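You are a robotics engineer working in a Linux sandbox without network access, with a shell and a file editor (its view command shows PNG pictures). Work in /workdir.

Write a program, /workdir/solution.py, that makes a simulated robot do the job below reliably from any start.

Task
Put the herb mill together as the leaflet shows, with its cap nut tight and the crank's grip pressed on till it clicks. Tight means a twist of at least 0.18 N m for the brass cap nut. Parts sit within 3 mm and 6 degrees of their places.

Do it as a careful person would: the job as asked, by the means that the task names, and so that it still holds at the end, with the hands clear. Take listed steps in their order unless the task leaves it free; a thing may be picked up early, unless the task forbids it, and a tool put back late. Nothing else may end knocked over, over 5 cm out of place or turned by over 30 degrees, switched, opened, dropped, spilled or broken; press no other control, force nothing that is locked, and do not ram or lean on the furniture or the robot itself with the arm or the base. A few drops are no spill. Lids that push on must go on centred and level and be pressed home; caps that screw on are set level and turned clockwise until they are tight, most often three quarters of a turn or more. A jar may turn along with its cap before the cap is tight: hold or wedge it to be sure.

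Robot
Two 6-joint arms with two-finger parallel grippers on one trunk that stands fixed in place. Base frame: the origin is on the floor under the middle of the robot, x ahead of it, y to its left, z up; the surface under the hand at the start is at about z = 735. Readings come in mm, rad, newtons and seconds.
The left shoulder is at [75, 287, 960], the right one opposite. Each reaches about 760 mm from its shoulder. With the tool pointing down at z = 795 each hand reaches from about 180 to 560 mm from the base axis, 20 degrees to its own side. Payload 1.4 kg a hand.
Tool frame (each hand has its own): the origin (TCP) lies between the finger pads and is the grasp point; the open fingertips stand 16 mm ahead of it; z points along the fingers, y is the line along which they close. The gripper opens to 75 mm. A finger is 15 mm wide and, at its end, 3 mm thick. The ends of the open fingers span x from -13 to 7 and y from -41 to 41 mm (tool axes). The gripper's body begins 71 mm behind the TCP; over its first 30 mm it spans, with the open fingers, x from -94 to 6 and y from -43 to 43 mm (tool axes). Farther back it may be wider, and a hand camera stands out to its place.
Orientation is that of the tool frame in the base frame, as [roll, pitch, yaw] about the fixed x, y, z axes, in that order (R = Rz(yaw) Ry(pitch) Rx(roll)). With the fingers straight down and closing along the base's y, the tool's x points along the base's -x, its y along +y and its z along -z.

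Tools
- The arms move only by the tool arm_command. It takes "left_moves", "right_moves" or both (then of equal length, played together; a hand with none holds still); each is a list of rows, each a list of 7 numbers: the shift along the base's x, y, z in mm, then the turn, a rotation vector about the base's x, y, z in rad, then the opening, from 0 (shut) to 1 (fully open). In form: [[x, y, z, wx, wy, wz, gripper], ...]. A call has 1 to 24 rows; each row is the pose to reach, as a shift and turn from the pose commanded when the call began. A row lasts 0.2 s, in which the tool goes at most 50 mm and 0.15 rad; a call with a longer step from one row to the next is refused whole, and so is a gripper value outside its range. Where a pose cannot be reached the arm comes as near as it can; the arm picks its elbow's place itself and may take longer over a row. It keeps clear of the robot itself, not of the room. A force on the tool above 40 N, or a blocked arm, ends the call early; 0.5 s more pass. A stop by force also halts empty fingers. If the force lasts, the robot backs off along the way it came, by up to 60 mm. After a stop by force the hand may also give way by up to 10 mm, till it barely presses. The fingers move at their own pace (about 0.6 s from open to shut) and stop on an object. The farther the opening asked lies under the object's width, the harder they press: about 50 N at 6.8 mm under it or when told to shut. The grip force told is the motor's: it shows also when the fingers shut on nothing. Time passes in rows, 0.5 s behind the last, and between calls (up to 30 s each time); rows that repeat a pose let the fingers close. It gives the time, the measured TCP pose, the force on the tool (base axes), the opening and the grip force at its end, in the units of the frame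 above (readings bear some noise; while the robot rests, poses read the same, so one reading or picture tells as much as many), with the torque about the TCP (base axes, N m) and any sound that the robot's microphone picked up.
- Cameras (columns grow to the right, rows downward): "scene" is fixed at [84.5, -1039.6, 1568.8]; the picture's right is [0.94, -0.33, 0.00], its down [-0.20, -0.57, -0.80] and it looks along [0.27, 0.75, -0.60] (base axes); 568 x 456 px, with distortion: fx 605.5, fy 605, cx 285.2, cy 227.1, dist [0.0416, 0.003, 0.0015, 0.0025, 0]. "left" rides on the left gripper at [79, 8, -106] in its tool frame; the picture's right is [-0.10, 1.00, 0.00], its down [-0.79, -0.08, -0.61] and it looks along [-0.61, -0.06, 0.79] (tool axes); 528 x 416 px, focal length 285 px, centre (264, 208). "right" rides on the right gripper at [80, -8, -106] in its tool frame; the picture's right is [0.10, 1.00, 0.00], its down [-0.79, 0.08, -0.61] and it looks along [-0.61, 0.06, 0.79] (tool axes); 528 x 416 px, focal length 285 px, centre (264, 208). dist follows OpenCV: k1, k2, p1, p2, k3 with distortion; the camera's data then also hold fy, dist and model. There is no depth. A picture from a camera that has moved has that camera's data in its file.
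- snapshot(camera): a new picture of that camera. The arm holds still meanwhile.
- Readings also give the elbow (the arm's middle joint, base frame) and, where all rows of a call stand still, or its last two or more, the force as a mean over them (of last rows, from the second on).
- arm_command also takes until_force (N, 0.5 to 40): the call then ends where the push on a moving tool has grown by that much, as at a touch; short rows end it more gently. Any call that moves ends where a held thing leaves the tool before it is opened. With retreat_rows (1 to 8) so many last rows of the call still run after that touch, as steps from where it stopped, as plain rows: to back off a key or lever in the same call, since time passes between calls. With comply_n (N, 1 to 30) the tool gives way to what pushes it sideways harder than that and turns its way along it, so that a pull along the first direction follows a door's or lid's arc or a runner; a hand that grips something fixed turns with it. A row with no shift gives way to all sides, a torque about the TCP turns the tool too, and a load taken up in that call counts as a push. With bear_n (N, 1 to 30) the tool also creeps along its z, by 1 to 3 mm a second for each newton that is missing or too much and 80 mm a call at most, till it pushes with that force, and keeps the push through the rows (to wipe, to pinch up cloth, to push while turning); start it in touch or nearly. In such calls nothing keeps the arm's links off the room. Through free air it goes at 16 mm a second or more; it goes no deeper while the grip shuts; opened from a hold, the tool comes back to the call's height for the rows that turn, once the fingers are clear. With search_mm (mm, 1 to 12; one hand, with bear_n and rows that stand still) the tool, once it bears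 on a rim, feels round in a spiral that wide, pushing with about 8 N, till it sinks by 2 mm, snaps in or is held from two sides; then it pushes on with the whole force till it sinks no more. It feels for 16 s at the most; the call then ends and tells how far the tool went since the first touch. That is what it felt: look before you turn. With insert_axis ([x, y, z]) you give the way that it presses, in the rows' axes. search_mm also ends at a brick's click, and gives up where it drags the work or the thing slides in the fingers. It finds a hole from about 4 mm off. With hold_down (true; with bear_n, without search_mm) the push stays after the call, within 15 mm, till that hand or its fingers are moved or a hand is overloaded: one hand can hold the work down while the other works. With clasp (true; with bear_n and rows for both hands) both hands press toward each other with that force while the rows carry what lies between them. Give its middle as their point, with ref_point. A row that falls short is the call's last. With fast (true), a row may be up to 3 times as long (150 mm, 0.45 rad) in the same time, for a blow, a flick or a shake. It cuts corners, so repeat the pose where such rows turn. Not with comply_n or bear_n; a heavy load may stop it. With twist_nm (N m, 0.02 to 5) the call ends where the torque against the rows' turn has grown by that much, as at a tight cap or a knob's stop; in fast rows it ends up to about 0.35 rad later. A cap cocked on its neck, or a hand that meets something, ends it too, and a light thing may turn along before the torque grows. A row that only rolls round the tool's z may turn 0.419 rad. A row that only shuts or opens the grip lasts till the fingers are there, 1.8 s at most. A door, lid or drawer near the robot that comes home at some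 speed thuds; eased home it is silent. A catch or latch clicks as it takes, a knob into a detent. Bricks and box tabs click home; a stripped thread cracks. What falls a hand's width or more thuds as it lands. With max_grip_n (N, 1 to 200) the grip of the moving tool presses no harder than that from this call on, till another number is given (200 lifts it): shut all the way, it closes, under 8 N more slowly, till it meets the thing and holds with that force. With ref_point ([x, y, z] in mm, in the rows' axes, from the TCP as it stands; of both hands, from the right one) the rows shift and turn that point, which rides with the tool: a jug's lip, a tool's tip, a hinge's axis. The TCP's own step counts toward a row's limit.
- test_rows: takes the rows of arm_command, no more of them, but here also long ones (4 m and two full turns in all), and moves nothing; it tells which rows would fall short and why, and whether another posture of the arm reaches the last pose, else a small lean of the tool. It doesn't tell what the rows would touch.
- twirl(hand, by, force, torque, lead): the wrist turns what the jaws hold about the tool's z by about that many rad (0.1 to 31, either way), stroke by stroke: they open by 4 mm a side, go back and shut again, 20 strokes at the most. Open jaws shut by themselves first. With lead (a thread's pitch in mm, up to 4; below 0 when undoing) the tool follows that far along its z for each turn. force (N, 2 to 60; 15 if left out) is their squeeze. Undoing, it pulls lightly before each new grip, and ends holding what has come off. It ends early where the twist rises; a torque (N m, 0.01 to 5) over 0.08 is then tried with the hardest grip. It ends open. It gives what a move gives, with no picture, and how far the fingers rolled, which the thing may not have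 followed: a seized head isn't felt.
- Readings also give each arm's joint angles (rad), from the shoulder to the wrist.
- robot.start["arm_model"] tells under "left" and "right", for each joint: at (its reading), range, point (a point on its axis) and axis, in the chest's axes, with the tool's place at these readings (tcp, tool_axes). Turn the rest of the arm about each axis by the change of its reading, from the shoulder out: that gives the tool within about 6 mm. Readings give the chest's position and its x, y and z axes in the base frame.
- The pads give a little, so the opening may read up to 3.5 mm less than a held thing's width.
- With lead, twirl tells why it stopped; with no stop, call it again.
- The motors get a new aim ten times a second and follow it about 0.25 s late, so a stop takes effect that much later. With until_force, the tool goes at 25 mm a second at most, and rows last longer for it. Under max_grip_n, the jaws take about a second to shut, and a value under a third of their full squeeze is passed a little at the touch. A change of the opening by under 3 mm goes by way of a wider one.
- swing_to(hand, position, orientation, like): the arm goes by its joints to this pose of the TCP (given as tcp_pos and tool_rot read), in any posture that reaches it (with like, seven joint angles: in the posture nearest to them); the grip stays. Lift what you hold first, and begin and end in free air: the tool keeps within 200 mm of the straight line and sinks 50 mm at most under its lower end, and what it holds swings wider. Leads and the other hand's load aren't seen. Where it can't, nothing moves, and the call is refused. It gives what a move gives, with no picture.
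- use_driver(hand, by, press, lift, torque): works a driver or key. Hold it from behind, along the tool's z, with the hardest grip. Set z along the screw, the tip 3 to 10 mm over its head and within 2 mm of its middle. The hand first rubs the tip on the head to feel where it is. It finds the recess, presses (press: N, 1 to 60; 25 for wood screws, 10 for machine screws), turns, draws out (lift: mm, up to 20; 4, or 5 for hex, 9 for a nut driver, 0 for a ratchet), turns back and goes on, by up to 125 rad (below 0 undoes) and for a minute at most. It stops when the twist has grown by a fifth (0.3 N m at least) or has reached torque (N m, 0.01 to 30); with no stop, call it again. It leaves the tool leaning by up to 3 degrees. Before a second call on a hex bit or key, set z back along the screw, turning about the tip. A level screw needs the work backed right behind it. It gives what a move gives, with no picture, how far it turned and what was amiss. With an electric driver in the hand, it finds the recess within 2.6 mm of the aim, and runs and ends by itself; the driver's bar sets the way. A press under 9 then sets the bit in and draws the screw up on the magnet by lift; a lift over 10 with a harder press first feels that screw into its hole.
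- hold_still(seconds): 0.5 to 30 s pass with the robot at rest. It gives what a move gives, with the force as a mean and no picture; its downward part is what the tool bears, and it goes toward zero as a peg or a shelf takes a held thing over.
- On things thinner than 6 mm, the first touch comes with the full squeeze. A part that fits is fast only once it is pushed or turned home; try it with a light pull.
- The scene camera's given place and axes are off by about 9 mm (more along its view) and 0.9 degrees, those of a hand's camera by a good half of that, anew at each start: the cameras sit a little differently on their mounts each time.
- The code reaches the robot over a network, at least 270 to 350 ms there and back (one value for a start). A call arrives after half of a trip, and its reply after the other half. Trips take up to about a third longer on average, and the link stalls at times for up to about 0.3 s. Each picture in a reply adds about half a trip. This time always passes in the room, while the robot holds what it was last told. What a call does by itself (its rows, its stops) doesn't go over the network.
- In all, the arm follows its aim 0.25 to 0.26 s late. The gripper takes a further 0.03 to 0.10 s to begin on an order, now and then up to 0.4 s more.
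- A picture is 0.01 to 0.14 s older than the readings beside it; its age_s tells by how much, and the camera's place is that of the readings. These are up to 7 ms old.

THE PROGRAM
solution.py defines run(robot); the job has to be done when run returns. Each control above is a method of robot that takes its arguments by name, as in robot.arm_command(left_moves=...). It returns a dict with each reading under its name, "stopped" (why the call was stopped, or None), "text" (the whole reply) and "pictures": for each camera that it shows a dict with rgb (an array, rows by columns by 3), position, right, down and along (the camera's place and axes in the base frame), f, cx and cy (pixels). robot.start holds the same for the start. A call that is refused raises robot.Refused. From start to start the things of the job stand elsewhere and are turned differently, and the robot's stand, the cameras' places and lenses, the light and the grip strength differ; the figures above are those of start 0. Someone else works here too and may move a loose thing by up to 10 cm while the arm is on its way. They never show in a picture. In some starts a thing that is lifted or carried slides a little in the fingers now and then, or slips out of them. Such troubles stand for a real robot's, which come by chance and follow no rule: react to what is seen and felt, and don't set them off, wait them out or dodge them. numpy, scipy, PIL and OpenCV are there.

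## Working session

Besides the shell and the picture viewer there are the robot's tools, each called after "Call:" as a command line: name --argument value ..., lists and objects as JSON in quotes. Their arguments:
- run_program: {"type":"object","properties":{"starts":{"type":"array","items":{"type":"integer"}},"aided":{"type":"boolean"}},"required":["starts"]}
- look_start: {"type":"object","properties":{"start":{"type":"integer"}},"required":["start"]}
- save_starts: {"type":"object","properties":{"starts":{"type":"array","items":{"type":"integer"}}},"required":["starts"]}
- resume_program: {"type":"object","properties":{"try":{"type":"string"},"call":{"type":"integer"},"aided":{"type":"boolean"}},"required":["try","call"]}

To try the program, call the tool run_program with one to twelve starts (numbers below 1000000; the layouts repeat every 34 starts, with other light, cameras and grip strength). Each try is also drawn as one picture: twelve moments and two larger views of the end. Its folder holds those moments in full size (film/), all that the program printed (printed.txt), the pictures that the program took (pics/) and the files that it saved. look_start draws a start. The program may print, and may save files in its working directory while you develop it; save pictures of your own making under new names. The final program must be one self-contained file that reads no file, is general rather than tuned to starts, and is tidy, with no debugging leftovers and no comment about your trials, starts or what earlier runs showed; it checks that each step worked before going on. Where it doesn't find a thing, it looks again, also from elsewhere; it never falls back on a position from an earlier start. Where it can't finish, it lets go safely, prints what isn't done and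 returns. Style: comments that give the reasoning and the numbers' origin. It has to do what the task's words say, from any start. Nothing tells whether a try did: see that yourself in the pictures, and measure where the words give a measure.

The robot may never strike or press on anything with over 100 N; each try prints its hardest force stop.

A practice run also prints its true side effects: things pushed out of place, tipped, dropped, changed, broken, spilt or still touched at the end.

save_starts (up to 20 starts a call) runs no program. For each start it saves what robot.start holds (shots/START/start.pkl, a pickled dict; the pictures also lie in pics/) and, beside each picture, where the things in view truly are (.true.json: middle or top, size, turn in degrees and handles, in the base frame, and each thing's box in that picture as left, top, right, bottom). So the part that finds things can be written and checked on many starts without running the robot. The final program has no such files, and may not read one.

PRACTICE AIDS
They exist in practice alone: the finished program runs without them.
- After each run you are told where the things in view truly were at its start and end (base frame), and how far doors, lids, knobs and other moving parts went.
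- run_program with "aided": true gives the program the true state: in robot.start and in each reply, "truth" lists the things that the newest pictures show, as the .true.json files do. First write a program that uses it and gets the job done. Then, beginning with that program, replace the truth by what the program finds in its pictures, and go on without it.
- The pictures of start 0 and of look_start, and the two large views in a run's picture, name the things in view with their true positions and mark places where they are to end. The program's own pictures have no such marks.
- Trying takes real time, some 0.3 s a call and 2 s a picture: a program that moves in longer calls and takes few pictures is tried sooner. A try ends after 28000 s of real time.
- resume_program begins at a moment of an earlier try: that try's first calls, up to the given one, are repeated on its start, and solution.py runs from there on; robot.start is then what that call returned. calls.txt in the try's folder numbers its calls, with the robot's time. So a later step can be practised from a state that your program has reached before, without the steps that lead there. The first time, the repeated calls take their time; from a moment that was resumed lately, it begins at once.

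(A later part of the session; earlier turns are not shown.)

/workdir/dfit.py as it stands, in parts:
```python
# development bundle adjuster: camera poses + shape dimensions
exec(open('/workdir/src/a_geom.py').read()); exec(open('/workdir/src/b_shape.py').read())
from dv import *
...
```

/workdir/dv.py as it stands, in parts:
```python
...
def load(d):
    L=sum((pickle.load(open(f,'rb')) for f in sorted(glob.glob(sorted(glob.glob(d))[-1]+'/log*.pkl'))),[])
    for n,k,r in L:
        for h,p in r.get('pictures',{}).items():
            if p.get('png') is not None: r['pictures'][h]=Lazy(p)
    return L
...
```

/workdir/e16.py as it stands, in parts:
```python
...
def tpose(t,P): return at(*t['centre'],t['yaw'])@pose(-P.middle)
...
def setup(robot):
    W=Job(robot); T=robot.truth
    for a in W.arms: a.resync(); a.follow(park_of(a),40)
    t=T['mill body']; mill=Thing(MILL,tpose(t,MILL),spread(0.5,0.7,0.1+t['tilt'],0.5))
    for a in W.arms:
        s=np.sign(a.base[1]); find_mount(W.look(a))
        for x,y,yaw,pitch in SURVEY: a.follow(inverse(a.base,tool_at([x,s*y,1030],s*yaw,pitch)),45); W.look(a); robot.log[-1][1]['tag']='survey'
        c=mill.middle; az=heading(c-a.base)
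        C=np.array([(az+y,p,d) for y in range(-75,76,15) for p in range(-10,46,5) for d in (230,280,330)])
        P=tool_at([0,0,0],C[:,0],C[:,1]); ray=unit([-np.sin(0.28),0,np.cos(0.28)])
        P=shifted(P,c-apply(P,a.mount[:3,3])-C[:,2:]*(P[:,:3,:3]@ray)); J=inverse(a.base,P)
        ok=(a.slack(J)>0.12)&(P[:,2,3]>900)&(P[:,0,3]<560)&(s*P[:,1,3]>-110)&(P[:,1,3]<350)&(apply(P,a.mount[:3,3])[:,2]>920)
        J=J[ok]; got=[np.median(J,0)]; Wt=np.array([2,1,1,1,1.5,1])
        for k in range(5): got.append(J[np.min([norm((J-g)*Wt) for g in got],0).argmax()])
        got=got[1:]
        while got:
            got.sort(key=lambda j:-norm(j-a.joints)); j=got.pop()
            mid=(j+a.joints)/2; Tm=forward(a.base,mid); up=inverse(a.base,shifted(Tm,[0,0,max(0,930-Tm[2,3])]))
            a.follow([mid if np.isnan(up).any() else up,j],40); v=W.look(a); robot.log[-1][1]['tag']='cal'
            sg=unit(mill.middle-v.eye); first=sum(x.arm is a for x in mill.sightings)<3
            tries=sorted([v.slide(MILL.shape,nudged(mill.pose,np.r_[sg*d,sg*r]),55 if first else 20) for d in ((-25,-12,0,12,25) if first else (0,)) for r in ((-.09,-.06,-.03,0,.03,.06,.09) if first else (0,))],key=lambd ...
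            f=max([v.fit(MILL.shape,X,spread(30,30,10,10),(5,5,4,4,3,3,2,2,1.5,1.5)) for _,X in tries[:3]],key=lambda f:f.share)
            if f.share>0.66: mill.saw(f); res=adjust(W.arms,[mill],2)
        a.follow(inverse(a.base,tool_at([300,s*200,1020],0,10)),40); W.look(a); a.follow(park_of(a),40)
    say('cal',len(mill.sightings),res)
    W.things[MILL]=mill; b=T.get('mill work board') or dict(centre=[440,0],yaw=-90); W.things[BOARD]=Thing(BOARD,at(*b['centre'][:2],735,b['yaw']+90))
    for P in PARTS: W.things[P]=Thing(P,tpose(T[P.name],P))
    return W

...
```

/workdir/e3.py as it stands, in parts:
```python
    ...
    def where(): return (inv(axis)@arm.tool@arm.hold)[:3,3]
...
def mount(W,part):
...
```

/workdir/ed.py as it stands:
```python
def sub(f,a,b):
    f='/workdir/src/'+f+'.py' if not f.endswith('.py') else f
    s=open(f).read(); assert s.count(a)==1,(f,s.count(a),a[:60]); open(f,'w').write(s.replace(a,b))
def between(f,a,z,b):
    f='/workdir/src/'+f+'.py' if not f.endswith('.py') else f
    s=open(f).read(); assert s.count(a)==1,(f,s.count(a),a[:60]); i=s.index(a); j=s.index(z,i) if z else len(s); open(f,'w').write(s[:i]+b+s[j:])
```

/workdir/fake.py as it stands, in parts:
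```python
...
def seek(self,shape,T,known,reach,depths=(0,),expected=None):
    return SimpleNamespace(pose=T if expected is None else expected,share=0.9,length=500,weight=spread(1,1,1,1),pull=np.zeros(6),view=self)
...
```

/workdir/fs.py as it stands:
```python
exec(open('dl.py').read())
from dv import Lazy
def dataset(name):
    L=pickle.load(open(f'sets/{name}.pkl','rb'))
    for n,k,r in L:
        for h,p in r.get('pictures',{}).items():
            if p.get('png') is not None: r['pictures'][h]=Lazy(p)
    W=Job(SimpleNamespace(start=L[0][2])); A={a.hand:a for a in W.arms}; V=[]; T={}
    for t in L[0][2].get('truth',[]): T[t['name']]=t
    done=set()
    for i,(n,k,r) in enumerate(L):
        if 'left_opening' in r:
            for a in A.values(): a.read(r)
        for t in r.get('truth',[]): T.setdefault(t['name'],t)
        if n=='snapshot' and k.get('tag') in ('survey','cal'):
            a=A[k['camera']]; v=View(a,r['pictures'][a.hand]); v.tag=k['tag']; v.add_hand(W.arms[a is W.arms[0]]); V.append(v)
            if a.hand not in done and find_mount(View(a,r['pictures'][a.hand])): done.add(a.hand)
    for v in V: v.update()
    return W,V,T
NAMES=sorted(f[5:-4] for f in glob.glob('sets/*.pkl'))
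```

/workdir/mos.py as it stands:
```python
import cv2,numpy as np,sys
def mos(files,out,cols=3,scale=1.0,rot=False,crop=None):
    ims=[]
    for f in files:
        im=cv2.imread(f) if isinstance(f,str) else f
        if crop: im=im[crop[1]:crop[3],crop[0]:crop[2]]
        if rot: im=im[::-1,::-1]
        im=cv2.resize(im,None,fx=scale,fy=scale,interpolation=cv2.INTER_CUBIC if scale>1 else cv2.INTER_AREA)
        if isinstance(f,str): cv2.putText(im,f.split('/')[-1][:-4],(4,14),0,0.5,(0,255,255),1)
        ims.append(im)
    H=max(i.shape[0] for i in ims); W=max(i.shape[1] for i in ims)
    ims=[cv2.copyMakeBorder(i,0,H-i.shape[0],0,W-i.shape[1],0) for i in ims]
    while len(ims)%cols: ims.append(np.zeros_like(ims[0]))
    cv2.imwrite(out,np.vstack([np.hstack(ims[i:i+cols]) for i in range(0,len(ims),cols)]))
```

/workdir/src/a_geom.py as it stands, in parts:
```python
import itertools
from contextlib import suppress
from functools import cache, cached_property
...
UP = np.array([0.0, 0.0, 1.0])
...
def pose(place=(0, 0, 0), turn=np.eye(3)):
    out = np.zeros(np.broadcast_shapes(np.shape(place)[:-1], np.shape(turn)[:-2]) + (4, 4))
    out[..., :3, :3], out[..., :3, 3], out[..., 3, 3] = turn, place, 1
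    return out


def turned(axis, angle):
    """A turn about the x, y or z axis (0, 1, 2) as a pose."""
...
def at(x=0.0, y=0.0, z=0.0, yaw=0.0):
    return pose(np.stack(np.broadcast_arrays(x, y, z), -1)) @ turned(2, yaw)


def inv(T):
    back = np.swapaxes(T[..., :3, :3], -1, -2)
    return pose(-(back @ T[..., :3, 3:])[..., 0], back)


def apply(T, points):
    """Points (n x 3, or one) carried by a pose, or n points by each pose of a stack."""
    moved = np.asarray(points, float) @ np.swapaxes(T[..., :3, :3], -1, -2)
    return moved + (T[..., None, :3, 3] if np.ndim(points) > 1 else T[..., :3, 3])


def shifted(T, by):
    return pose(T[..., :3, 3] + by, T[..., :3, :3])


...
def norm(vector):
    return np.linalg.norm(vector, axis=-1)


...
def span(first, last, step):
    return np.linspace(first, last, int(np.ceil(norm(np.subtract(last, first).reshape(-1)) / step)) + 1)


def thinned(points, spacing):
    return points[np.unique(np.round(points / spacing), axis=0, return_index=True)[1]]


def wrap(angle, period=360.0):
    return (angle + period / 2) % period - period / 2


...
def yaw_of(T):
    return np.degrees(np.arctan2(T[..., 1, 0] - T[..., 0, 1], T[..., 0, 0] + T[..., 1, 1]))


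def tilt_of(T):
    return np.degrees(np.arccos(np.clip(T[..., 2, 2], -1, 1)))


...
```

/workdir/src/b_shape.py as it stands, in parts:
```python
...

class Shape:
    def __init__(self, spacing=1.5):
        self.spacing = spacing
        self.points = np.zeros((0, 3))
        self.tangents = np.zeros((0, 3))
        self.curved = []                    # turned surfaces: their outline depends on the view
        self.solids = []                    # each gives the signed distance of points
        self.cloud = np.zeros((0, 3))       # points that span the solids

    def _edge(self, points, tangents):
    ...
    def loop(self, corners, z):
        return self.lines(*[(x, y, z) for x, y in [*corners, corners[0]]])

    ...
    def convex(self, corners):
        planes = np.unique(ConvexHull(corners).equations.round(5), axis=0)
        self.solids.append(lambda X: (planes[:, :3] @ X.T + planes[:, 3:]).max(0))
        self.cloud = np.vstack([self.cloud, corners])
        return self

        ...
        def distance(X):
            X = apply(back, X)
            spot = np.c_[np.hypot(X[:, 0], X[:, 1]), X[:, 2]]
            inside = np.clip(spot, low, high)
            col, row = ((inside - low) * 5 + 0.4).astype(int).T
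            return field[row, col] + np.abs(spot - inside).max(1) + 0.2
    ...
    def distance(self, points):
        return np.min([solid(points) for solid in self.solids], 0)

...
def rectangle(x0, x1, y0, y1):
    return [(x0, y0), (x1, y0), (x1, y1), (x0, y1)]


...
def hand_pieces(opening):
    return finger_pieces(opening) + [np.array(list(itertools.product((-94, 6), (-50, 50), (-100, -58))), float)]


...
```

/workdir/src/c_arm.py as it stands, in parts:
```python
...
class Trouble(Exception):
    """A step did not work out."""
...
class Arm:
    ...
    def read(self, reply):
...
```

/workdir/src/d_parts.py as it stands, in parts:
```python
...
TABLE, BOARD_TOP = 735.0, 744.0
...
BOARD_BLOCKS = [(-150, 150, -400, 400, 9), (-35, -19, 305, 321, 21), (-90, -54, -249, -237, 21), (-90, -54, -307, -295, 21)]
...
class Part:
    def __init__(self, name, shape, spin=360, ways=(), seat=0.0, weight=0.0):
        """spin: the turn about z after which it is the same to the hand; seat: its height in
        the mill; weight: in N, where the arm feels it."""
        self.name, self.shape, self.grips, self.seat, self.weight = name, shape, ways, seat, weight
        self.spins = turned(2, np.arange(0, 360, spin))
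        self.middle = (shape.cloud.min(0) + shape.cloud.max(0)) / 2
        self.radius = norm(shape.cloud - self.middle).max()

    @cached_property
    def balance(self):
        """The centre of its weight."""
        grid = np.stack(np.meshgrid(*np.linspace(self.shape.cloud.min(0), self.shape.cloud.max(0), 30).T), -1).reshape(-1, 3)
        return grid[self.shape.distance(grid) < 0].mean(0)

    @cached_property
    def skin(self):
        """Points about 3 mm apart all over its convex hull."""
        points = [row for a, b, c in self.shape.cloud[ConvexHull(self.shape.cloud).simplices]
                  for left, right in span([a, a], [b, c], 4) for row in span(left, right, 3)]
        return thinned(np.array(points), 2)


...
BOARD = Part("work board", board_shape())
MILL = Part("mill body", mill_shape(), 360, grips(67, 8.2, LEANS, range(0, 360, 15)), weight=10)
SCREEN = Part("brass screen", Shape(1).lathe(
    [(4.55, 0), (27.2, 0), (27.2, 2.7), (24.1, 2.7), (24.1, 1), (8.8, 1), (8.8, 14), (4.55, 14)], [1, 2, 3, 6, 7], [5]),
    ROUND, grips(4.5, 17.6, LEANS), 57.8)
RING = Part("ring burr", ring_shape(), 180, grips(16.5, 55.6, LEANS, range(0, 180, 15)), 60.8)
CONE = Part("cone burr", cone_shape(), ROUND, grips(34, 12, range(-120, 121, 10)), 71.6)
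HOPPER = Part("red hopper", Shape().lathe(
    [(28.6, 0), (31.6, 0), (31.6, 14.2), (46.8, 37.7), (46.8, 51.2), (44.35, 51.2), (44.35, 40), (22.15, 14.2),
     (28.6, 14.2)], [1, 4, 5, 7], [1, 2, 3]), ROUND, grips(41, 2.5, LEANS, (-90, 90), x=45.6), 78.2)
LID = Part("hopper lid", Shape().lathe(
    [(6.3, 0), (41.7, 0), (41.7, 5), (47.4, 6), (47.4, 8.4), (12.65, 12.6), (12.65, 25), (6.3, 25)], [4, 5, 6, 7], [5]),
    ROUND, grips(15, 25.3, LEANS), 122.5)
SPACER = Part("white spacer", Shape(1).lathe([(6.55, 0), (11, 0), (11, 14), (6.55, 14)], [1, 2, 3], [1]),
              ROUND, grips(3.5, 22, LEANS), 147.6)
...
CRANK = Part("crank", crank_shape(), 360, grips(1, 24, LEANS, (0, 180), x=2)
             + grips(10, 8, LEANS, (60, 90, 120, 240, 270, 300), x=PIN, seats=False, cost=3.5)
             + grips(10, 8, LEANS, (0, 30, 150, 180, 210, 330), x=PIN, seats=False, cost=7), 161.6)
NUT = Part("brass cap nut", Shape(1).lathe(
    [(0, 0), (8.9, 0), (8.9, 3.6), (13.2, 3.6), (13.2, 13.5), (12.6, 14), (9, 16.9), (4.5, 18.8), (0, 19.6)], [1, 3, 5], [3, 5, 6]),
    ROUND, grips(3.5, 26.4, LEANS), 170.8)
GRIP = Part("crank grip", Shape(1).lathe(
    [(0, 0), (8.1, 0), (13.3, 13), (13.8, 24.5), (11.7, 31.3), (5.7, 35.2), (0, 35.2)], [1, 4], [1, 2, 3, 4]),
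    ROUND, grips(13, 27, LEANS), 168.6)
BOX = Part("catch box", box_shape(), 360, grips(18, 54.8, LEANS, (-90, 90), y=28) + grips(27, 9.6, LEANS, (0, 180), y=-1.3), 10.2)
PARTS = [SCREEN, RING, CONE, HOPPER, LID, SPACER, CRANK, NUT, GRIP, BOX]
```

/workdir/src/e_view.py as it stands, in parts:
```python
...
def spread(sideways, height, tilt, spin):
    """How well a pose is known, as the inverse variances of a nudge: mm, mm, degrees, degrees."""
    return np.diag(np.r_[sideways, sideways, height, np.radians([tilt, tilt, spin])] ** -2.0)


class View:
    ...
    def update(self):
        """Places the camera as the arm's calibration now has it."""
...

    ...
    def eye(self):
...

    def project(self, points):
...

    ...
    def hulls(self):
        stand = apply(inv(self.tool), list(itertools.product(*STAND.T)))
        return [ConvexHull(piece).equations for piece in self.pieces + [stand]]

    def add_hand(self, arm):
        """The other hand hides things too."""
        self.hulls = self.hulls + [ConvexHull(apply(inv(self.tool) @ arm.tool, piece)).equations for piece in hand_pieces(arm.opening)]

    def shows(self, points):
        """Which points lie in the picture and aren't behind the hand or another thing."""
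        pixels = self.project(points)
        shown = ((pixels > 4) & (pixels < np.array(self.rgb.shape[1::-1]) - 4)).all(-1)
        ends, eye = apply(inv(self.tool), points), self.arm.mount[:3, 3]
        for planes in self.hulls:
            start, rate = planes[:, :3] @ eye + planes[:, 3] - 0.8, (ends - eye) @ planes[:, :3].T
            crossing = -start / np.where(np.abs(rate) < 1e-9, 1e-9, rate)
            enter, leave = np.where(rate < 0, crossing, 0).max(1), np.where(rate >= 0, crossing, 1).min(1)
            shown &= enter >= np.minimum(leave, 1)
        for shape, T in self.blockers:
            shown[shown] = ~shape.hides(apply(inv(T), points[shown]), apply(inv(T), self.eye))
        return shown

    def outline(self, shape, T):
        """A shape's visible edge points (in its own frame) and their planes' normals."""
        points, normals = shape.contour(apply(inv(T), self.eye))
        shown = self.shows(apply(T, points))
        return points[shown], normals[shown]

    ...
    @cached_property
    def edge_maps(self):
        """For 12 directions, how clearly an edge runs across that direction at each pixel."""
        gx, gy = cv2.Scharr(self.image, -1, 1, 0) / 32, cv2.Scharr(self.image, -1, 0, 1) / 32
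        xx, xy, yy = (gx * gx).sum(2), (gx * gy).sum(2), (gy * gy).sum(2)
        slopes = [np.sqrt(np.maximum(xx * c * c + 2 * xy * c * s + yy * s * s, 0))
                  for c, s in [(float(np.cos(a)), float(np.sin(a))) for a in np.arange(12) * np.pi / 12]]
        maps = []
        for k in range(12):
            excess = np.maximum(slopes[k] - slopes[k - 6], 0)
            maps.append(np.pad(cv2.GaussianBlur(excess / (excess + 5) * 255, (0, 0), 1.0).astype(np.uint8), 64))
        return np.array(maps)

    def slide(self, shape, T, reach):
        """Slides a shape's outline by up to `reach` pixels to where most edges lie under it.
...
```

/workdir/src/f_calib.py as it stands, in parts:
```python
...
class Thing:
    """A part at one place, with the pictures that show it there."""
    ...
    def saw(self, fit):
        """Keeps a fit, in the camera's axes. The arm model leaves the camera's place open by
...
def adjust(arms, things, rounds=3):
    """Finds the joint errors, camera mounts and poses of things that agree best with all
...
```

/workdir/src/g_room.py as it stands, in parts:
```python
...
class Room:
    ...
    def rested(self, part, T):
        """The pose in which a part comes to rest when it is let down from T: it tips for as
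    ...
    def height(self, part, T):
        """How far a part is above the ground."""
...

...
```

View /workdir/v/a.png

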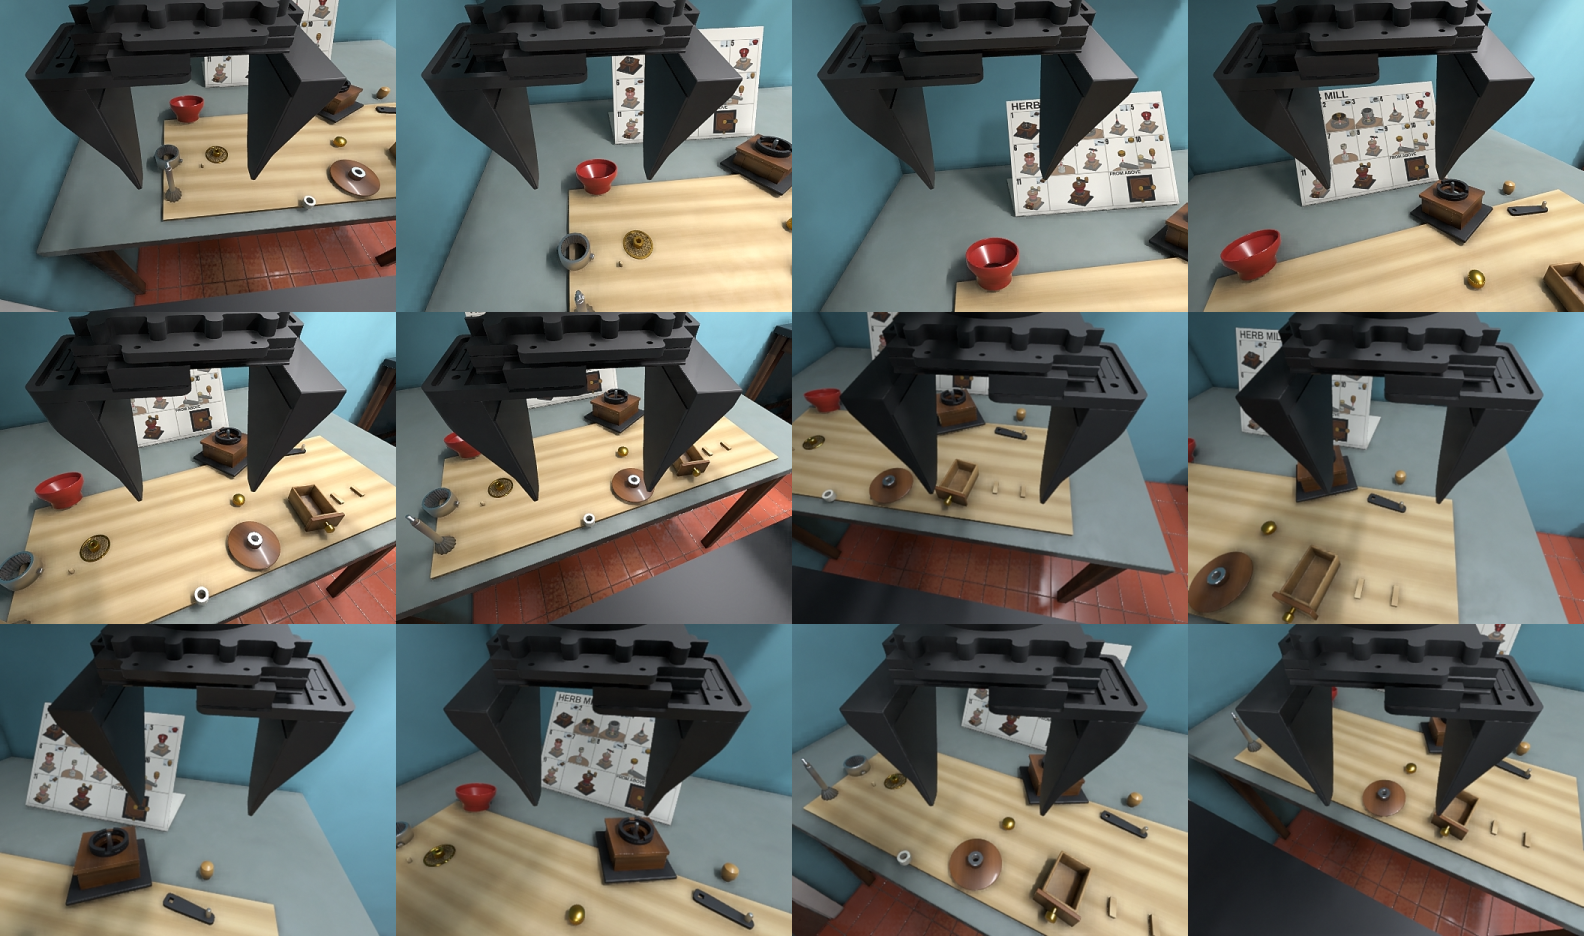

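```bash
cd /workdir; export OPENBLAS_NUM_THREADS=1; 
python3 - <<'E'
from ed import *
sub('e_view','''    def outline(self, shape, T):''','''    @cached_property
    def tints(self):
        """Per pixel, the logarithms of red and of blue over green, which shade leaves alone, and of green."""
        return np.log(cv2.GaussianBlur(self.rgb.astype(np.float32), (0, 0), 0.8) + 4) @ np.float32([[1, 0, 0], [-1, -1, 1], [0, 1, 0]])

    def sample(self, image, points):
        """An image's values at those of the points that show, and which these are."""
        shown = self.shows(points)
        col, row = self.project(points[shown]).astype(int).T
        return image[row, col], shown

    def outline(self, shape, T):''')
sub('e_view','''        ends, eye = apply(inv(self.tool), points), self.arm.mount[:3, 3]
        for planes in self.hulls:
            start, rate = planes[:, :3] @ eye + planes[:, 3] - 0.8, (ends - eye) @ planes[:, :3].T
            crossing = -start / np.where(np.abs(rate) < 1e-9, 1e-9, rate)
            enter, leave = np.where(rate < 0, crossing, 0).max(1), np.where(rate >= 0, crossing, 1).min(1)
            shown &= enter >= np.minimum(leave, 1)
''','''        ends, eye = apply(inv(self.tool), points), self.arm.mount[:3, 3]
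        for planes in self.hulls:
            start, rate = planes[:, :3] @ eye + planes[:, 3] - 0.8, planes[:, :3] @ (ends[shown] - eye).T
            crossing = -start[:, None] / np.where(np.abs(rate) < 1e-9, 1e-9, rate)
            enter, leave = np.where(rate < 0, crossing, 0).max(0), np.where(rate >= 0, crossing, 1).min(0)
            shown[shown] = enter >= np.minimum(leave, 1)
''')
sub('e_view','''        return [ConvexHull(piece).equations for piece in self.pieces + [stand]]''','''        return [planes_of(piece) for piece in self.pieces + [stand]]''')
sub('e_view','''[ConvexHull(apply(inv(self.tool) @ arm.tool, piece)).equations for piece in hand_pieces(arm.opening)]''','''[planes_of(apply(inv(self.tool) @ arm.tool, piece)) for piece in hand_pieces(arm.opening)]''')
sub('b_shape','''        planes = np.unique(ConvexHull(corners).equations.round(5), axis=0)
''','''        planes = planes_of(corners)
''')
sub('b_shape','''class Shape:
''','''def planes_of(corners):
    return np.unique(ConvexHull(corners).equations.round(5), axis=0)


class Shape:
''')
sub('a_geom','''def thinned(''','''def lattice(*axes):
    """All combinations of the values, one a row."""
    return np.stack(np.meshgrid(*axes, indexing="ij"), -1).reshape(-1, len(axes)).astype(float)


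def thinned(''')
sub('a_geom','import itertools\n','import copy\nimport itertools\n')
E
cat > src/g_sight.py <<'E'
# ---------------------------------------------------------------------------
# Finding things. The board comes first: its wood is the measure for all colours, and its
# outline gives a first calibration.
# ---------------------------------------------------------------------------

def wood_of(views):
    """The board's tint in a camera's pictures. The board always lies right in front of the robot."""
    middle = lattice(span(360, 450, 6), span(-250, 250, 6), [BOARD_TOP])
    return np.median(np.vstack([view.sample(view.tints, middle)[0] for view in views]), 0)


def alike(tints, colour, width):
    """From 1 where a tint is within the widths of a colour, to 0 at twice that."""
    return np.clip(2 - norm((tints - np.float32(colour)) / np.float32(width)), 0, 1)


def find_board(arms, views):
    masks = []
    for view in views:
        masks.append(copy.copy(view))
        vars(masks[-1]).pop("edge_maps", None)
        wood = alike(view.tints - view.arm.wood, (0, 0, 0), (0.1, 0.13, 0.7))
        masks[-1].image = cv2.GaussianBlur(np.dstack([wood * 60] * 3), (0, 0), 1)
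    ground = lattice(span(150, 750, 10), span(-600, 600, 10), [BOARD_TOP])
    votes = np.zeros(len(ground))
    for mask in masks:
        wood, shown = mask.sample(mask.image[..., 0], ground)
        votes[shown] += wood - 25
    tries = at(*lattice(span(280, 530, 10), span(-170, 170, 10), [TABLE], (-5, 0, 5)).T)
    T = max(tries, key=lambda T: votes[(np.abs(apply(inv(T), ground)[:, :2]) < (150, 400)).all(1)].sum())
    board = Thing(BOARD, T, spread(50, 0.3, 0.05, 10))
    top = Shape(6.0).convex(np.eye(4, 3)).loop(rectangle(*BOARD_BLOCKS[0][:4]), BOARD_TOP - TABLE)
    for reaches in ((30, 24, 18, 12, 9, 6, 4, 3), (14, 9, 6, 4, 3, 2), (6, 4, 3, 2)):
        board.sightings = []
        for mask in masks:
            mask.update()
            fit = mask.fit(top, board.pose, spread(30, 15, 3, 3), reaches)
            if fit.share > 0.4:
                board.saw(fit)
        if len(board.sightings) < 3:
            raise Trouble("the work board is not to be seen")
        adjust(arms, [board])
    return board
E
cat > t2.py <<'E'
exec(open('fs.py').read())
import sys
ST={}
for name in NAMES:
    t=time.time(); W,V,T=dataset(name); V=[v for v in V if v.tag=='survey']
    for a in W.arms: a.wood=wood_of([v for v in V if v.arm is a])
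    b=find_board(W.arms,V); t=time.time()-t
    for v in V: v.update()
    tb=T.get('mill work board'); E=[]
    W.things[BOARD]=b
    for P in PARTS+[MILL]:
        if P.name not in T or T[P.name]['tilt']>8: continue
        X=tpose(T[P.name]); g=lattice(*np.linspace(P.shape.cloud.min(0),P.shape.cloud.max(0),14).T); g=g[P.shape.distance(g)<-0.3]
        for v in V:
            if v.shows(apply(X,P.shape.cloud)).mean()<0.9: continue
            f=v.seek(P.shape,X,spread(10,1,2,3),14)
            if f.share>0.7:
                E.append(norm(v.project(f.pose[:3,3])-v.project(X[:3,3]))); ST.setdefault(P.name,[]).append(v.sample(v.tints,apply(f.pose,g))[0]-v.arm.wood)
    for v in V:
        g=apply(b.pose,lattice(span(175,230,10),span(-400,400,10),[0])); ST.setdefault('table',[]).append(v.sample(v.tints,g)[0]-v.arm.wood)
        g=apply(b.pose,lattice(span(-130,130,20),span(-380,380,20),[9])); ST.setdefault('board',[]).append(v.sample(v.tints,g)[0]-v.arm.wood)
    print(name,len(V),len(b.sightings),tb and (b.pose[:2,3]-tb['centre'][:2],round(wrap(yaw_of(b.pose)-tb['yaw']-90,180),1)),'px',len(E),np.percentile(E,[50,90,100]),round(t,1))
pickle.dump(ST,open('/tmp/st.pkl','wb'))
E
python3 t2.py
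```

```text
010_0 12 11 (array([2.7, 3.2]), np.float64(-0.1)) px 32 [3.1 4.6 5.3] 5.0
010_1 12 10 (array([-4.9, -3.7]), np.float64(-1.5)) px 40 [4.4 7.1 9.5] 5.2
010_10 12 12 (array([ 7.4, -9.9]), np.float64(-1.8)) px 34 [ 7.7 11.7 14.6] 4.4
010_2 12 12 (array([-13. ,   3.2]), np.float64(0.4)) px 59 [ 6.9 11.2 17.6] 3.1
010_3 12 12 (array([-6.8,  8.4]), np.float64(1.7)) px 38 [ 8.  12.3 14.1] 2.9
010_4 12 12 (array([-10.9,   8.1]), np.float64(1.5)) px 45 [ 9.2 12.8 15.1] 4.3
010_5 12 12 (array([-1.4, -7.2]), np.float64(-1.5)) px 44 [ 6.5 10.2 12.6] 2.9
010_6 12 12 (array([-8.6, -4.8]), np.float64(-1.5)) px 37 [ 7.1 10.5 13.8] 2.8
010_7 12 10 (array([-2.5, -3. ]), np.float64(-1.0)) px 43 [3.6 5.9 9.5] 2.5
010_8 12 10 (array([ 4.4, -1.5]), np.float64(0.2)) px 37 [ 3.3  5.9 10.7] 2.6
010_9 12 12 (array([-9.4, -9. ]), np.float64(-2.0)) px 38 [ 9.7 14.9 17.7] 3.6
040_11 12 11 (array([-5.2, -2.4]), np.float64(-0.3)) px 40 [3.8 5.3 7.7] 2.9
040_12 12 8 (array([-3.4, -4.9]), np.float64(-1.0)) px 48 [ 4.7  8.9 12.2] 2.8
040_13 12 12 (array([-1.3, -7.1]), np.float64(-0.9)) px 53 [4.4 6.9 8.9] 2.5
040_15 12 12 (array([-7.1,  3.2]), np.float64(0.5)) px 57 [ 3.7  5.6 10. ] 2.9
040_16 12 12 (array([ 3.1, 19. ]), np.float64(2.4)) px 42 [13.7 17.4 22.8] 3.7
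040_17 12 12 (array([-14.6,  -0.5]), np.float64(-0.1)) px 38 [ 7.4  9.7 11.8] 3.0
040_19 12 11 (array([ 6.5, -7.4]), np.float64(-1.5)) px 51 [ 6.3 10.1 14.3] 3.0
040_20 12 12 (array([-20.3,   2.7]), np.float64(0.8)) px 48 [10.4 13.6 16.7] 2.8
040_21 12 11 (array([-0.5, -7.8]), np.float64(-1.1)) px 47 [ 5.5  9.3 12. ] 3.4
040_22 12 11 (array([ 4.3, 11. ]), np.float64(1.8)) px 38 [ 9.9 15.  20.5] 2.9
040_5 12 12 (array([-1.6, -7.5]), np.float64(-1.5)) px 46 [ 6.5 10.2 14.2] 4.5
040_7 12 10 (array([-2.8, -2.7]), np.float64(-1.0)) px 41 [3.8 5.9 9.2] 3.8
```

```bash
cd /workdir; export OPENBLAS_NUM_THREADS=1; cat > t3.py <<'E'
import pickle,numpy as np,cv2
from mos import mos
ST=pickle.load(open('/tmp/st.pkl','rb')); ims=[]
for k,L in ST.items():
    X=np.vstack(L); row=[]
    for a,b,ra,rb in ((0,1,(-0.7,1.8),(-1.8,0.8)),(1,2,(-1.8,0.8),(-3,0.8))):
        H=np.histogram2d(X[:,b],X[:,a],110,[rb,ra])[0][::-1]; H=cv2.resize((255*(H/H.max())**0.4).astype(np.uint8),None,fx=2,fy=2,interpolation=0); H=cv2.applyColorMap(H,cv2.COLORMAP_INFERNO)
        for v in np.arange(-3,2,0.5):
            c=(0,255,0) if v==0 else (90,90,90)
            x=int((v-ra[0])/(ra[1]-ra[0])*220); y=int((rb[1]-v)/(rb[1]-rb[0])*220); H[::4,x:x+1]=c if 0<=x<220 else H[::4,x:x+1]
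            if 0<=y<220: H[y,::4]=c
        cv2.putText(H,k+(' r/b' if a==0 else ' b/g'),(4,212),0,0.45,(255,255,255),1); ims.append(H)
mos(ims,'v/a.png',6)
E
python3 t3.py
```

```text
(no output)
```

View /workdir/v/a.png

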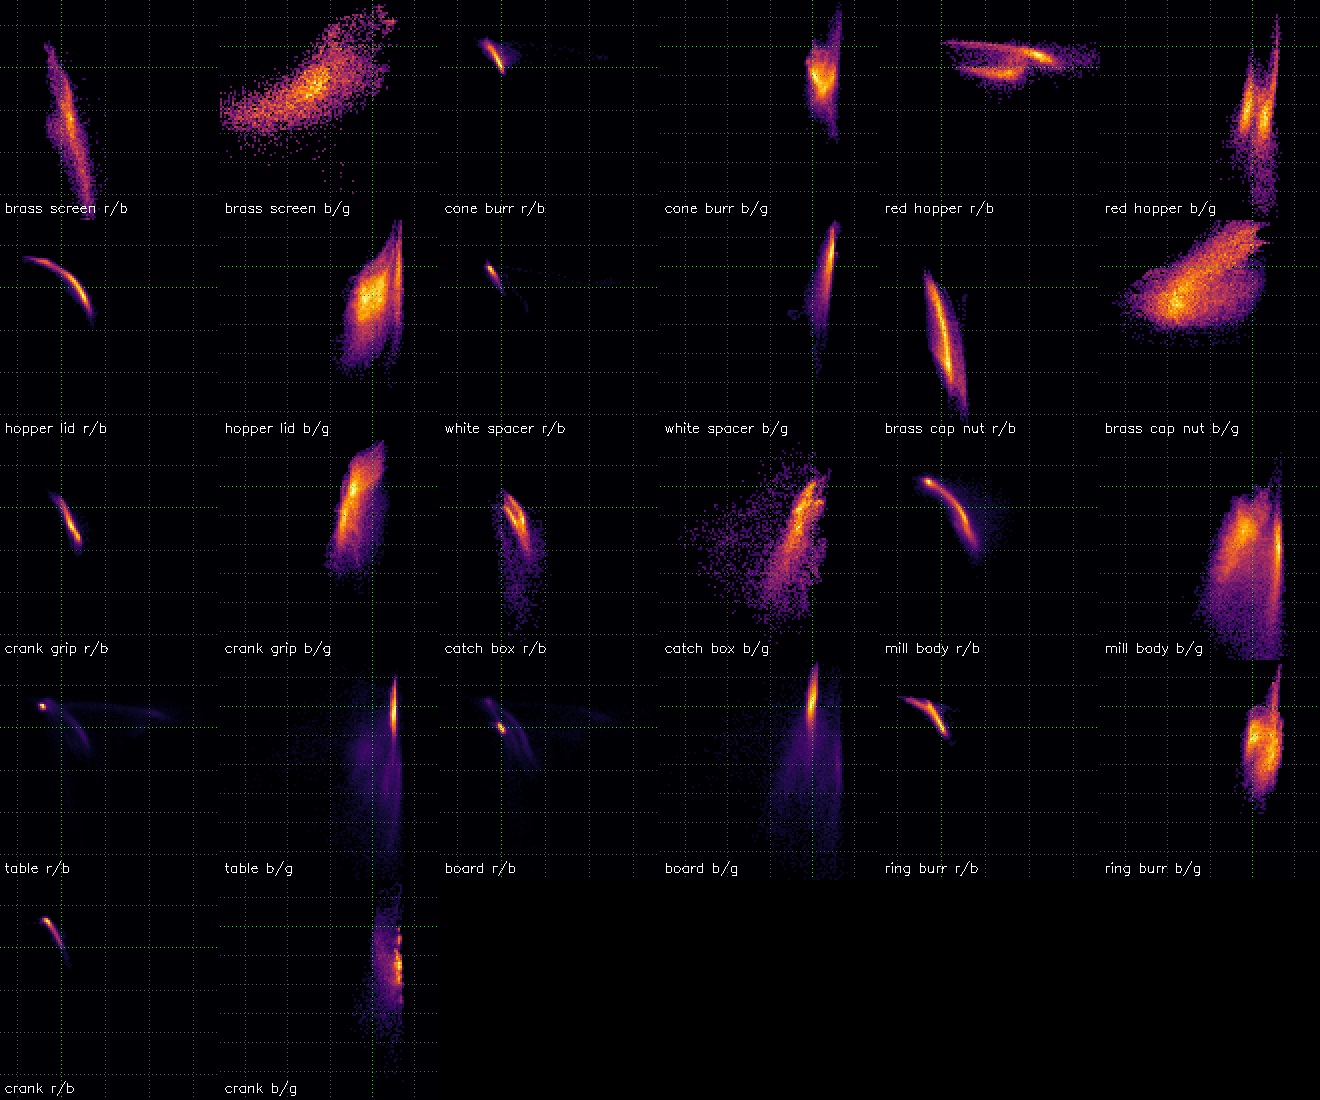

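```bash
cd /workdir; export OPENBLAS_NUM_THREADS=1; 
python3 - <<'E'
from ed import *
between('d_parts','''    @cached_property
    def balance''','''    @cached_property
    def skin''','''    @cached_property
    def body(self):
        """Points all through it."""
        grid = lattice(*np.linspace(self.shape.cloud.min(0), self.shape.cloud.max(0), 30).T)
        return grid[self.shape.distance(grid) < 0]

    @cached_property
    def balance(self):
        return self.body.mean(0)

''')
E
cat >> src/g_sight.py <<'E'


# Tints of the materials less that of the board's wood, and how much they vary, as the cameras show them.
RED, BRASS = ((1.0, 0.05, -1.3), (0.45, 0.3, 1.3)), ((0.15, -1.0, -0.6), (0.2, 0.45, 1.1))
BROWN, BEECH = ((0.23, -0.1, -1.0), (0.15, 0.27, 0.8)), ((0.14, -0.22, -0.2), (0.08, 0.14, 0.7))
STEEL, BLACK = ((-0.12, 0.14, -0.8), (0.1, 0.13, 0.6)), ((-0.17, 0.25, -1.4), (0.15, 0.2, 0.8))
WHITE = ((-0.14, 0.23, 0.4), (0.07, 0.1, 0.5))
# Large and striking things first: where one of them is, no smaller one can be.
COLOURS = {HOPPER: [RED], MILL: [BROWN, BLACK], LID: [BROWN, STEEL], BOX: [BROWN], SCREEN: [BRASS], CRANK: [BLACK],
           RING: [STEEL], CONE: [STEEL], NUT: [BRASS], SPACER: [WHITE], GRIP: [BEECH]}


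def likeness(view, colours):
    """Per pixel, how much it looks like one of these materials and not like the table."""
    tints = view.tints - view.arm.wood
    return np.max([alike(tints, *colour) for colour in colours], 0) * (1 - alike(view.tints, view.arm.table, (0.035, 0.04, 0.5)))


@cache
def rests_of(part):
    """The ways in which a part can lie on level ground, upright first."""
    found = []
    for turn in [np.eye(4), *turned(1, [90, 180, 270]), *turned(0, [90, 270])][:3 if len(part.spins) > 1 else 6]:
        T = Room([]).rested(part, turn)
        if all(T[2, :3] @ other[2, :3] < 0.9 for other in found):
            found.append(shifted(T, -apply(T, part.balance) * [1, 1, 0] - BOARD_TOP * UP))
    return found


def likely_spots(room, views, masks, part, centre, reach, count=4):
    """Places on the ground where all the pictures show a part's colours, the likeliest first."""
    axes = [span(max(low, middle - reach), min(high, middle + reach), 4) for middle, low, high in zip(centre, (165, -620), (780, 620))]
    spots = lattice(*axes, [0])
    spots[:, 2] = room.ground(spots)
    total, seen = np.zeros((2, len(spots)))
    for view, mask in zip(views, masks):
        like, shown = view.sample(mask, spots + min(part.balance[2], 15) * UP)
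        total[shown] += like
        seen[shown] += 1
    score = cv2.GaussianBlur((total / (seen + 1)).reshape(len(axes[0]), -1), (0, 0), min(part.radius, 40) / 12).ravel()
    for _ in range(count):
        best = spots[score.argmax()]
        if score.max() > 0.05:
            yield best
        score[norm(spots - best) < 0.6 * part.radius + 20] = 0


def rating(views, masks, part, T):
    """How well a part's outline and colours agree with the pictures, from 0 to 1."""
    body, total, seen = part.body[::len(part.body) // 150], 0.0, 0.0
    for view, mask in zip(views, masks):
        share = view.shows(apply(T, body)).mean()
        if share > 0.4:
            match, slid = view.slide(part.shape, T, 4)
            total += share * match * (0.25 + 0.75 * view.sample(mask, apply(slid, body))[0].sum() / (share * len(body)))
            seen += share
    return total / (seen + 0.7)


def search(room, views, part, fallen, centre=(0, 0), reach=np.inf):
    """Finds a part in pictures. Gives its rating and pose. A `fallen` part may lie on any side."""
    for view in views:
        view.update()
        view.blockers = [(other.shape, thing.pose) for other, thing in room.things.items() if other not in (part, BOARD)]
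    masks = [likeness(view, COLOURS[part]) for view in views]
    # Steps of yaw move the outline by about 6 mm.
    turns = [turned(2, yaw) @ rest for rest in rests_of(part)[:None if fallen else 1]
             for yaw in np.arange(0, 360 // (1 if abs(rest[2, 2]) < 0.9 else len(part.spins)), max(15, 350 / part.radius)
                                  if len(part.spins) > 1 else 350 / part.radius)]
    found = [(0.0, None)]
    for spot in likely_spots(room, views, masks, part, centre, reach):
        around = spot + 0.6 * part.radius * lattice((-1, 1), (-1, 1), (0, 1))
        view = max(views, key=lambda view: view.shows(around).mean() ** 2 / norm(view.eye - spot))
        pixels = int(6 + 0.35 * part.radius * view.focal / norm(view.eye - spot))
        slides = sorted((view.slide(part.shape, shifted(turn, spot), pixels) for turn in turns), key=lambda slide: -slide[0])
        for _, T in slides[:4]:
            middle = apply(T, part.balance)
            lying = room.rested(part, shifted(T, (middle - view.eye) * room.height(part, T) / (view.eye - middle)[2]))
            T = view.seek(part.shape, lying, spread(8, 2, 5, 8), 8).pose
            found.append((rating(views, masks, part, T) - 0.02 * (tilt_of(T) > 45), T))
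    DBG[part] = found
    return max(found, key=lambda each: each[0])


DBG = {}
E
cat > t4.py <<'E'
exec(open('fs.py').read())
import sys
for name in sys.argv[1:] or NAMES:
    W,V,T=dataset(name); V=[v for v in V if v.tag=='survey']
    for a in W.arms: a.wood=wood_of([v for v in V if v.arm is a])
    b=W.things[BOARD]=find_board(W.arms,V); t=time.time()
    for v in V: v.update()
    for a in W.arms: a.table=np.median(np.vstack([v.sample(v.tints,apply(b.pose,lattice(span(165,220,6),span(-380,380,10),[0])))[0] for v in V if v.arm is a]),0)
    tb=T.get('mill work board'); G=at(*tb['centre'][:2],735,tb['yaw']+90)@inv(b.pose) if tb else np.eye(4); out=[]
    for P in COLOURS:
        r,X=search(W.room,V,P,P is CONE)
        if X is None: out.append(f'{P.name[-5:]} NONE'); continue
        W.things[P]=Thing(P,X); tr=T.get(P.name)
        second=max([q for q,Y in DBG[P][1:] if norm(apply(Y,P.middle)-apply(X,P.middle))>30]+[0])
        s=f'{P.name[-4:]} {r*100:.0f}/{second*100:.0f}'
        if tr:
            e=norm(apply(G@X,P.middle)-tr['centre']); ey=wrap(yaw_of(G@X)-tr['yaw'],360/len(P.spins)) if len(P.spins)<3 else 0; et=tilt_of(X)-tr['tilt']
            if e>12 or abs(ey)>8 or abs(et)>8: s+=f' <<{e:.0f},{ey:.0f},{et:.0f}>>'
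        else: s+=' ?'
        out.append(s)
    print(name,int(time.time()-t),' '.join(out),flush=True)
E
(python3 t4.py $(ls sets | sed 's/.pkl//' | head -11) > /tmp/o1 2>&1 &  python3 t4.py $(ls sets | sed 's/.pkl//' | tail -12) > /tmp/o2 2>&1; wait); cat /tmp/o1 /tmp/o2
```

```text
Still running in the background as job /tmp/bash_jobs.1000/dfac604caef8 (pid 2934).
```

```bash
cat /tmp/o1 /tmp/o2; top -bn1 | head -12
```

```text
010_0 94 pper 50/7 body 50/15  lid 43/21  box 44/14 reen 38/13 rank 45/22 <<3,1,-10>> burr 28/14 burr 24/20  nut 38/22 acer 22/18 <<357,0,6>> grip 36/17
010_1 93 pper 56/14 body 48/12  lid 44/24  box 43/15 reen 37/16 rank 23/19 <<775,-157,5>> burr 28/10 <<1,-69,0>> burr 33/16  nut 44/22 acer 25/16 <<440,0,6>> grip 28/18
010_10 70 pper 49/9 body 51/10  lid 50/29  box 47/36 reen 35/12 rank 20/18 <<644,29,-24>> burr 37/18 <<1,-69,0>> burr 38/20  nut 47/17 acer 24/18 <<582,0,4>> grip 41/19
010_2 81 pper 55/13 body 50/14  lid 46/24  box 46/27 reen 37/12 rank 50/20 burr 31/13 burr 38/23  nut 47/19 acer 24/20 <<204,0,2>> grip 42/16
010_3 77 pper 56/7 body 47/21  lid 42/17  box 30/17 <<20,-178,2>> reen 38/11 rank 42/26 burr 34/17 <<2,-12,1>> burr 42/18  nut 28/23 <<4,0,-14>> acer 25/17 <<384,0,3>> grip 42/21
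010_4 77 pper 55/12 body 49/21  lid 43/24  box 39/20 reen 41/18 rank 15/12 <<533,138,5>> burr 41/14 burr 38/16  nut 40/30 acer 19/15 <<166,0,1>> grip 33/19
010_5 89 pper 53/19 body 51/16  lid 50/21  box 40/18 reen 37/15 rank 28/21 <<774,-106,-3>> burr 34/19 burr 36/26  nut 41/20 acer 23/19 <<378,0,8>> grip 42/18
010_6 77 pper 53/9 body 44/14  lid 46/20  box 36/16 reen 39/13 rank 20/18 <<705,-148,5>> burr 31/14 burr 30/19  nut 51/23 acer 22/21 <<517,0,2>> grip 41/20
010_7 78 pper 56/12 body 52/13  lid 42/18  box 34/14 reen 35/15 rank 20/12 <<298,-127,9>> burr 31/17 burr 34/21  nut 38/19 acer 27/0 <<349,0,4>> grip 38/12
010_8 79 pper 42/7 body 47/27  lid 45/18  box 37/17 reen 25/17 rank 18/13 <<749,-62,5>> burr 23/13 burr 22/18 <<84,0,92>>  nut 41/22 acer 20/18 <<464,0,4>> grip 25/18 <<7,0,40>>
040_11 87 pper 58/0 body 44/13 <<2,180,0>>  lid 40/18  box 38/17 reen 38/15 rank 19/18 <<658,20,2>> burr 33/13 <<1,-82,1>> burr 39/26  nut 40/24 acer 23/21 <<177,0,6>> grip 42/23
040_12 97 pper 46/12 body 43/13  lid 37/20  box 33/17 reen 30/14 rank 39/19 burr 29/12 burr 22/17  nut 28/17 <<18,0,3>> acer 21/18 <<459,0,3>> grip 33/18
040_13 79 pper 56/14 body 52/15  lid 50/23  box 42/19 reen 39/19 rank 49/19 burr 30/17 <<3,-25,1>> burr 42/22  nut 51/22 acer 23/18 <<470,0,5>> grip 40/17
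040_15 83 pper 60/12 body 54/27  lid 51/30  box 49/18 reen 31/17 rank 47/17 burr 36/14 burr 39/28  nut 46/23 acer 26/19 <<370,0,4>> grip 38/13
040_16 71 pper 56/12 body 49/15  lid 45/17  box 39/19 reen 36/20 rank 39/15 burr 35/16 burr 40/16  nut 45/24 acer 25/23 <<215,0,3>> grip 37/21
040_17 82 pper 57/12 body 53/24  lid 49/24  box 47/21 reen 31/13 rank 50/21 burr 34/18 <<3,85,0>> burr 23/22 <<180,0,93>>  nut 36/20 acer 25/22 <<258,0,2>> grip 41/17
040_19 88 pper 48/10 body 52/16  lid 48/22  box 42/18 reen 39/16 rank 46/23 burr 33/20 <<2,14,1>> burr 40/23  nut 46/25 acer 23/18 <<317,0,4>> grip 42/18
040_20 83 pper 53/12 body 52/14  lid 46/21  box 40/18 reen 30/16 rank 18/13 <<624,-27,12>> burr 32/12 <<2,-88,2>> burr 39/18  nut 52/23 acer 19/17 <<434,0,3>> grip 38/15
040_21 74 pper 57/11 body 46/11  lid 41/17  box 16/15 <<486,-101,7>> reen 34/17 rank 21/21 <<488,-141,4>> burr 30/11 burr 30/20  nut 37/18 acer 23/17 <<333,0,4>> grip 37/15
040_22 76 pper 54/0 body 51/14  lid 44/20  box 36/17 reen 38/12 rank 39/22 burr 35/11 burr 36/22  nut 39/22 acer 24/19 <<360,0,4>> grip 42/13
top - 14:45:55 up  2:35,  0 users,  load average: 2.01, 2.00, 1.45
Tasks: 83 total, 3 running, 80 sleep, 0 d-sleep, 0 stopped, 0 zombie
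%Cpu(s): 90.7 us,  4.7 sy,  0.0 ni,  0.0 id,  0.0 wa,  0.0 hi,  0.0 si,  4.7 st 
MiB Mem :   3984.8 total,   2954.1 free,    898.1 used,    368.1 buff/cache     
MiB Swap:      0.0 total,      0.0 free,      0.0 used.   3086.7 avail Mem 

  PID USER      PR  NI    VIRT    RES    SHR S  %CPU  %MEM     TIME+ COMMAND
 2949 agent     20   0  625312 324344  49676 R  96.6   7.9  14:22.19 python3.13
 2940 agent     20   0  625024 324048  49704 R  86.9   7.9  14:22.80 python3.13
    1 root      10 -10   66196  13568  10040 S   0.0   0.3   0:56.27 process_a+
    2 root      20   0       0      0      0 S   0.0   0.0   0:00.00 kthreadd
    3 root      20   0       0      0      0 S   0.0   0.0   0:00.00 pool_work+
```

```bash
cd /workdir; export OPENBLAS_NUM_THREADS=1; pkill -f t4.py; cat > t5.py <<'E'
exec(open('fs.py').read())
import sys,cProfile,pstats
W,V,T=dataset('010_4'); V=[v for v in V if v.tag=='survey']
for a in W.arms: a.wood=wood_of([v for v in V if v.arm is a])
b=W.things[BOARD]=find_board(W.arms,V)
for v in V: v.update()
for a in W.arms: a.table=np.median(np.vstack([v.sample(v.tints,apply(b.pose,lattice(span(165,220,6),span(-380,380,10),[0])))[0] for v in V if v.arm is a]),0)
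pr=cProfile.Profile(); pr.enable()
for P in COLOURS:
    r,X=search(W.room,V,P,P is CONE); W.things[P]=Thing(P,X)
    if P in (CRANK,SPACER): print(P.name,T[P.name]['centre'],T[P.name]['tilt'],[(round(q,2),Y[:3,3]) for q,Y in DBG[P][1::4]])
pr.disable(); pstats.Stats(pr).sort_stats('cumtime').print_stats(16)
ims=[]
for P in (CRANK,SPACER):
    v=max(V,key=lambda v:v.shows(np.array([T[P.name]['centre']])).mean()/norm(v.eye-T[P.name]['centre']))
    ims+=[np.ascontiguousarray(v.rgb[::-1,::-1,::-1]),np.dstack([(255*likeness(v,COLOURS[P])).astype(np.uint8)[::-1,::-1]]*3)]
mos([cv2.resize(i,None,fx=0.7,fy=0.7) for i in ims],'v/a.png',4)
E
python3 t5.py | cut -c1-260 | grep -v '^$' | sed 's#/workdir/src/##'
```

```text
crank [391.0, -393.0, 757.0] 0 [(np.float64(0.09), array([590.9, 611.1, 735. ])), (np.float64(0.12), array([608.6, 607.4, 734.7])), (np.float64(0.15), array([309.1, 105.5, 743.8])), (np.float64(0.09), array([825.1, 613.3, 733.4]))]
white spacer [647.0, 184.0, 742.0] 0 [(np.float64(0.19), array([778.1, 120.4, 734.9]))]
         7886948 function calls (7883098 primitive calls) in 82.273 seconds
   Ordered by: cumulative time
   List reduced from 284 to 16 due to restriction <16>
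   ncalls  tottime  percall  cumtime  percall filename:lineno(function)
       11    0.015    0.001   82.271    7.479 g_sight.py:103(search)
    26619    8.163    0.000   39.788    0.001 b_shape.py:109(hides)
     2851    0.150    0.000   37.256    0.013 e_view.py:73(outline)
     1915    1.800    0.001   30.879    0.016 e_view.py:111(slide)
     5402    8.815    0.002   27.996    0.005 e_view.py:48(shows)
     2851    0.947    0.000   27.613    0.010 b_shape.py:89(contour)
     4966    0.135    0.000   24.968    0.005 b_shape.py:106(distance)
16694/12878    0.041    0.000   22.344    0.002 {built-in method builtins.sorted}
     1212    0.012    0.000   21.133    0.017 g_sight.py:118(<genexpr>)
     6595    5.486    0.001   16.096    0.002 b_shape.py:78(distance)
      775    0.169    0.000   16.059    0.021 e_view.py:67(sample)
   502014   15.517    0.000   15.517    0.000 {method 'reduce' of 'numpy.ufunc' objects}
      146    4.581    0.031   15.153    0.104 g_room.py:49(rested)
      104    0.009    0.000   15.097    0.145 e_view.py:164(seek)
       55    0.160    0.003   14.935    0.272 g_sight.py:73(likely_spots)
      208    0.335    0.002   12.775    0.061 e_view.py:128(fit)
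```

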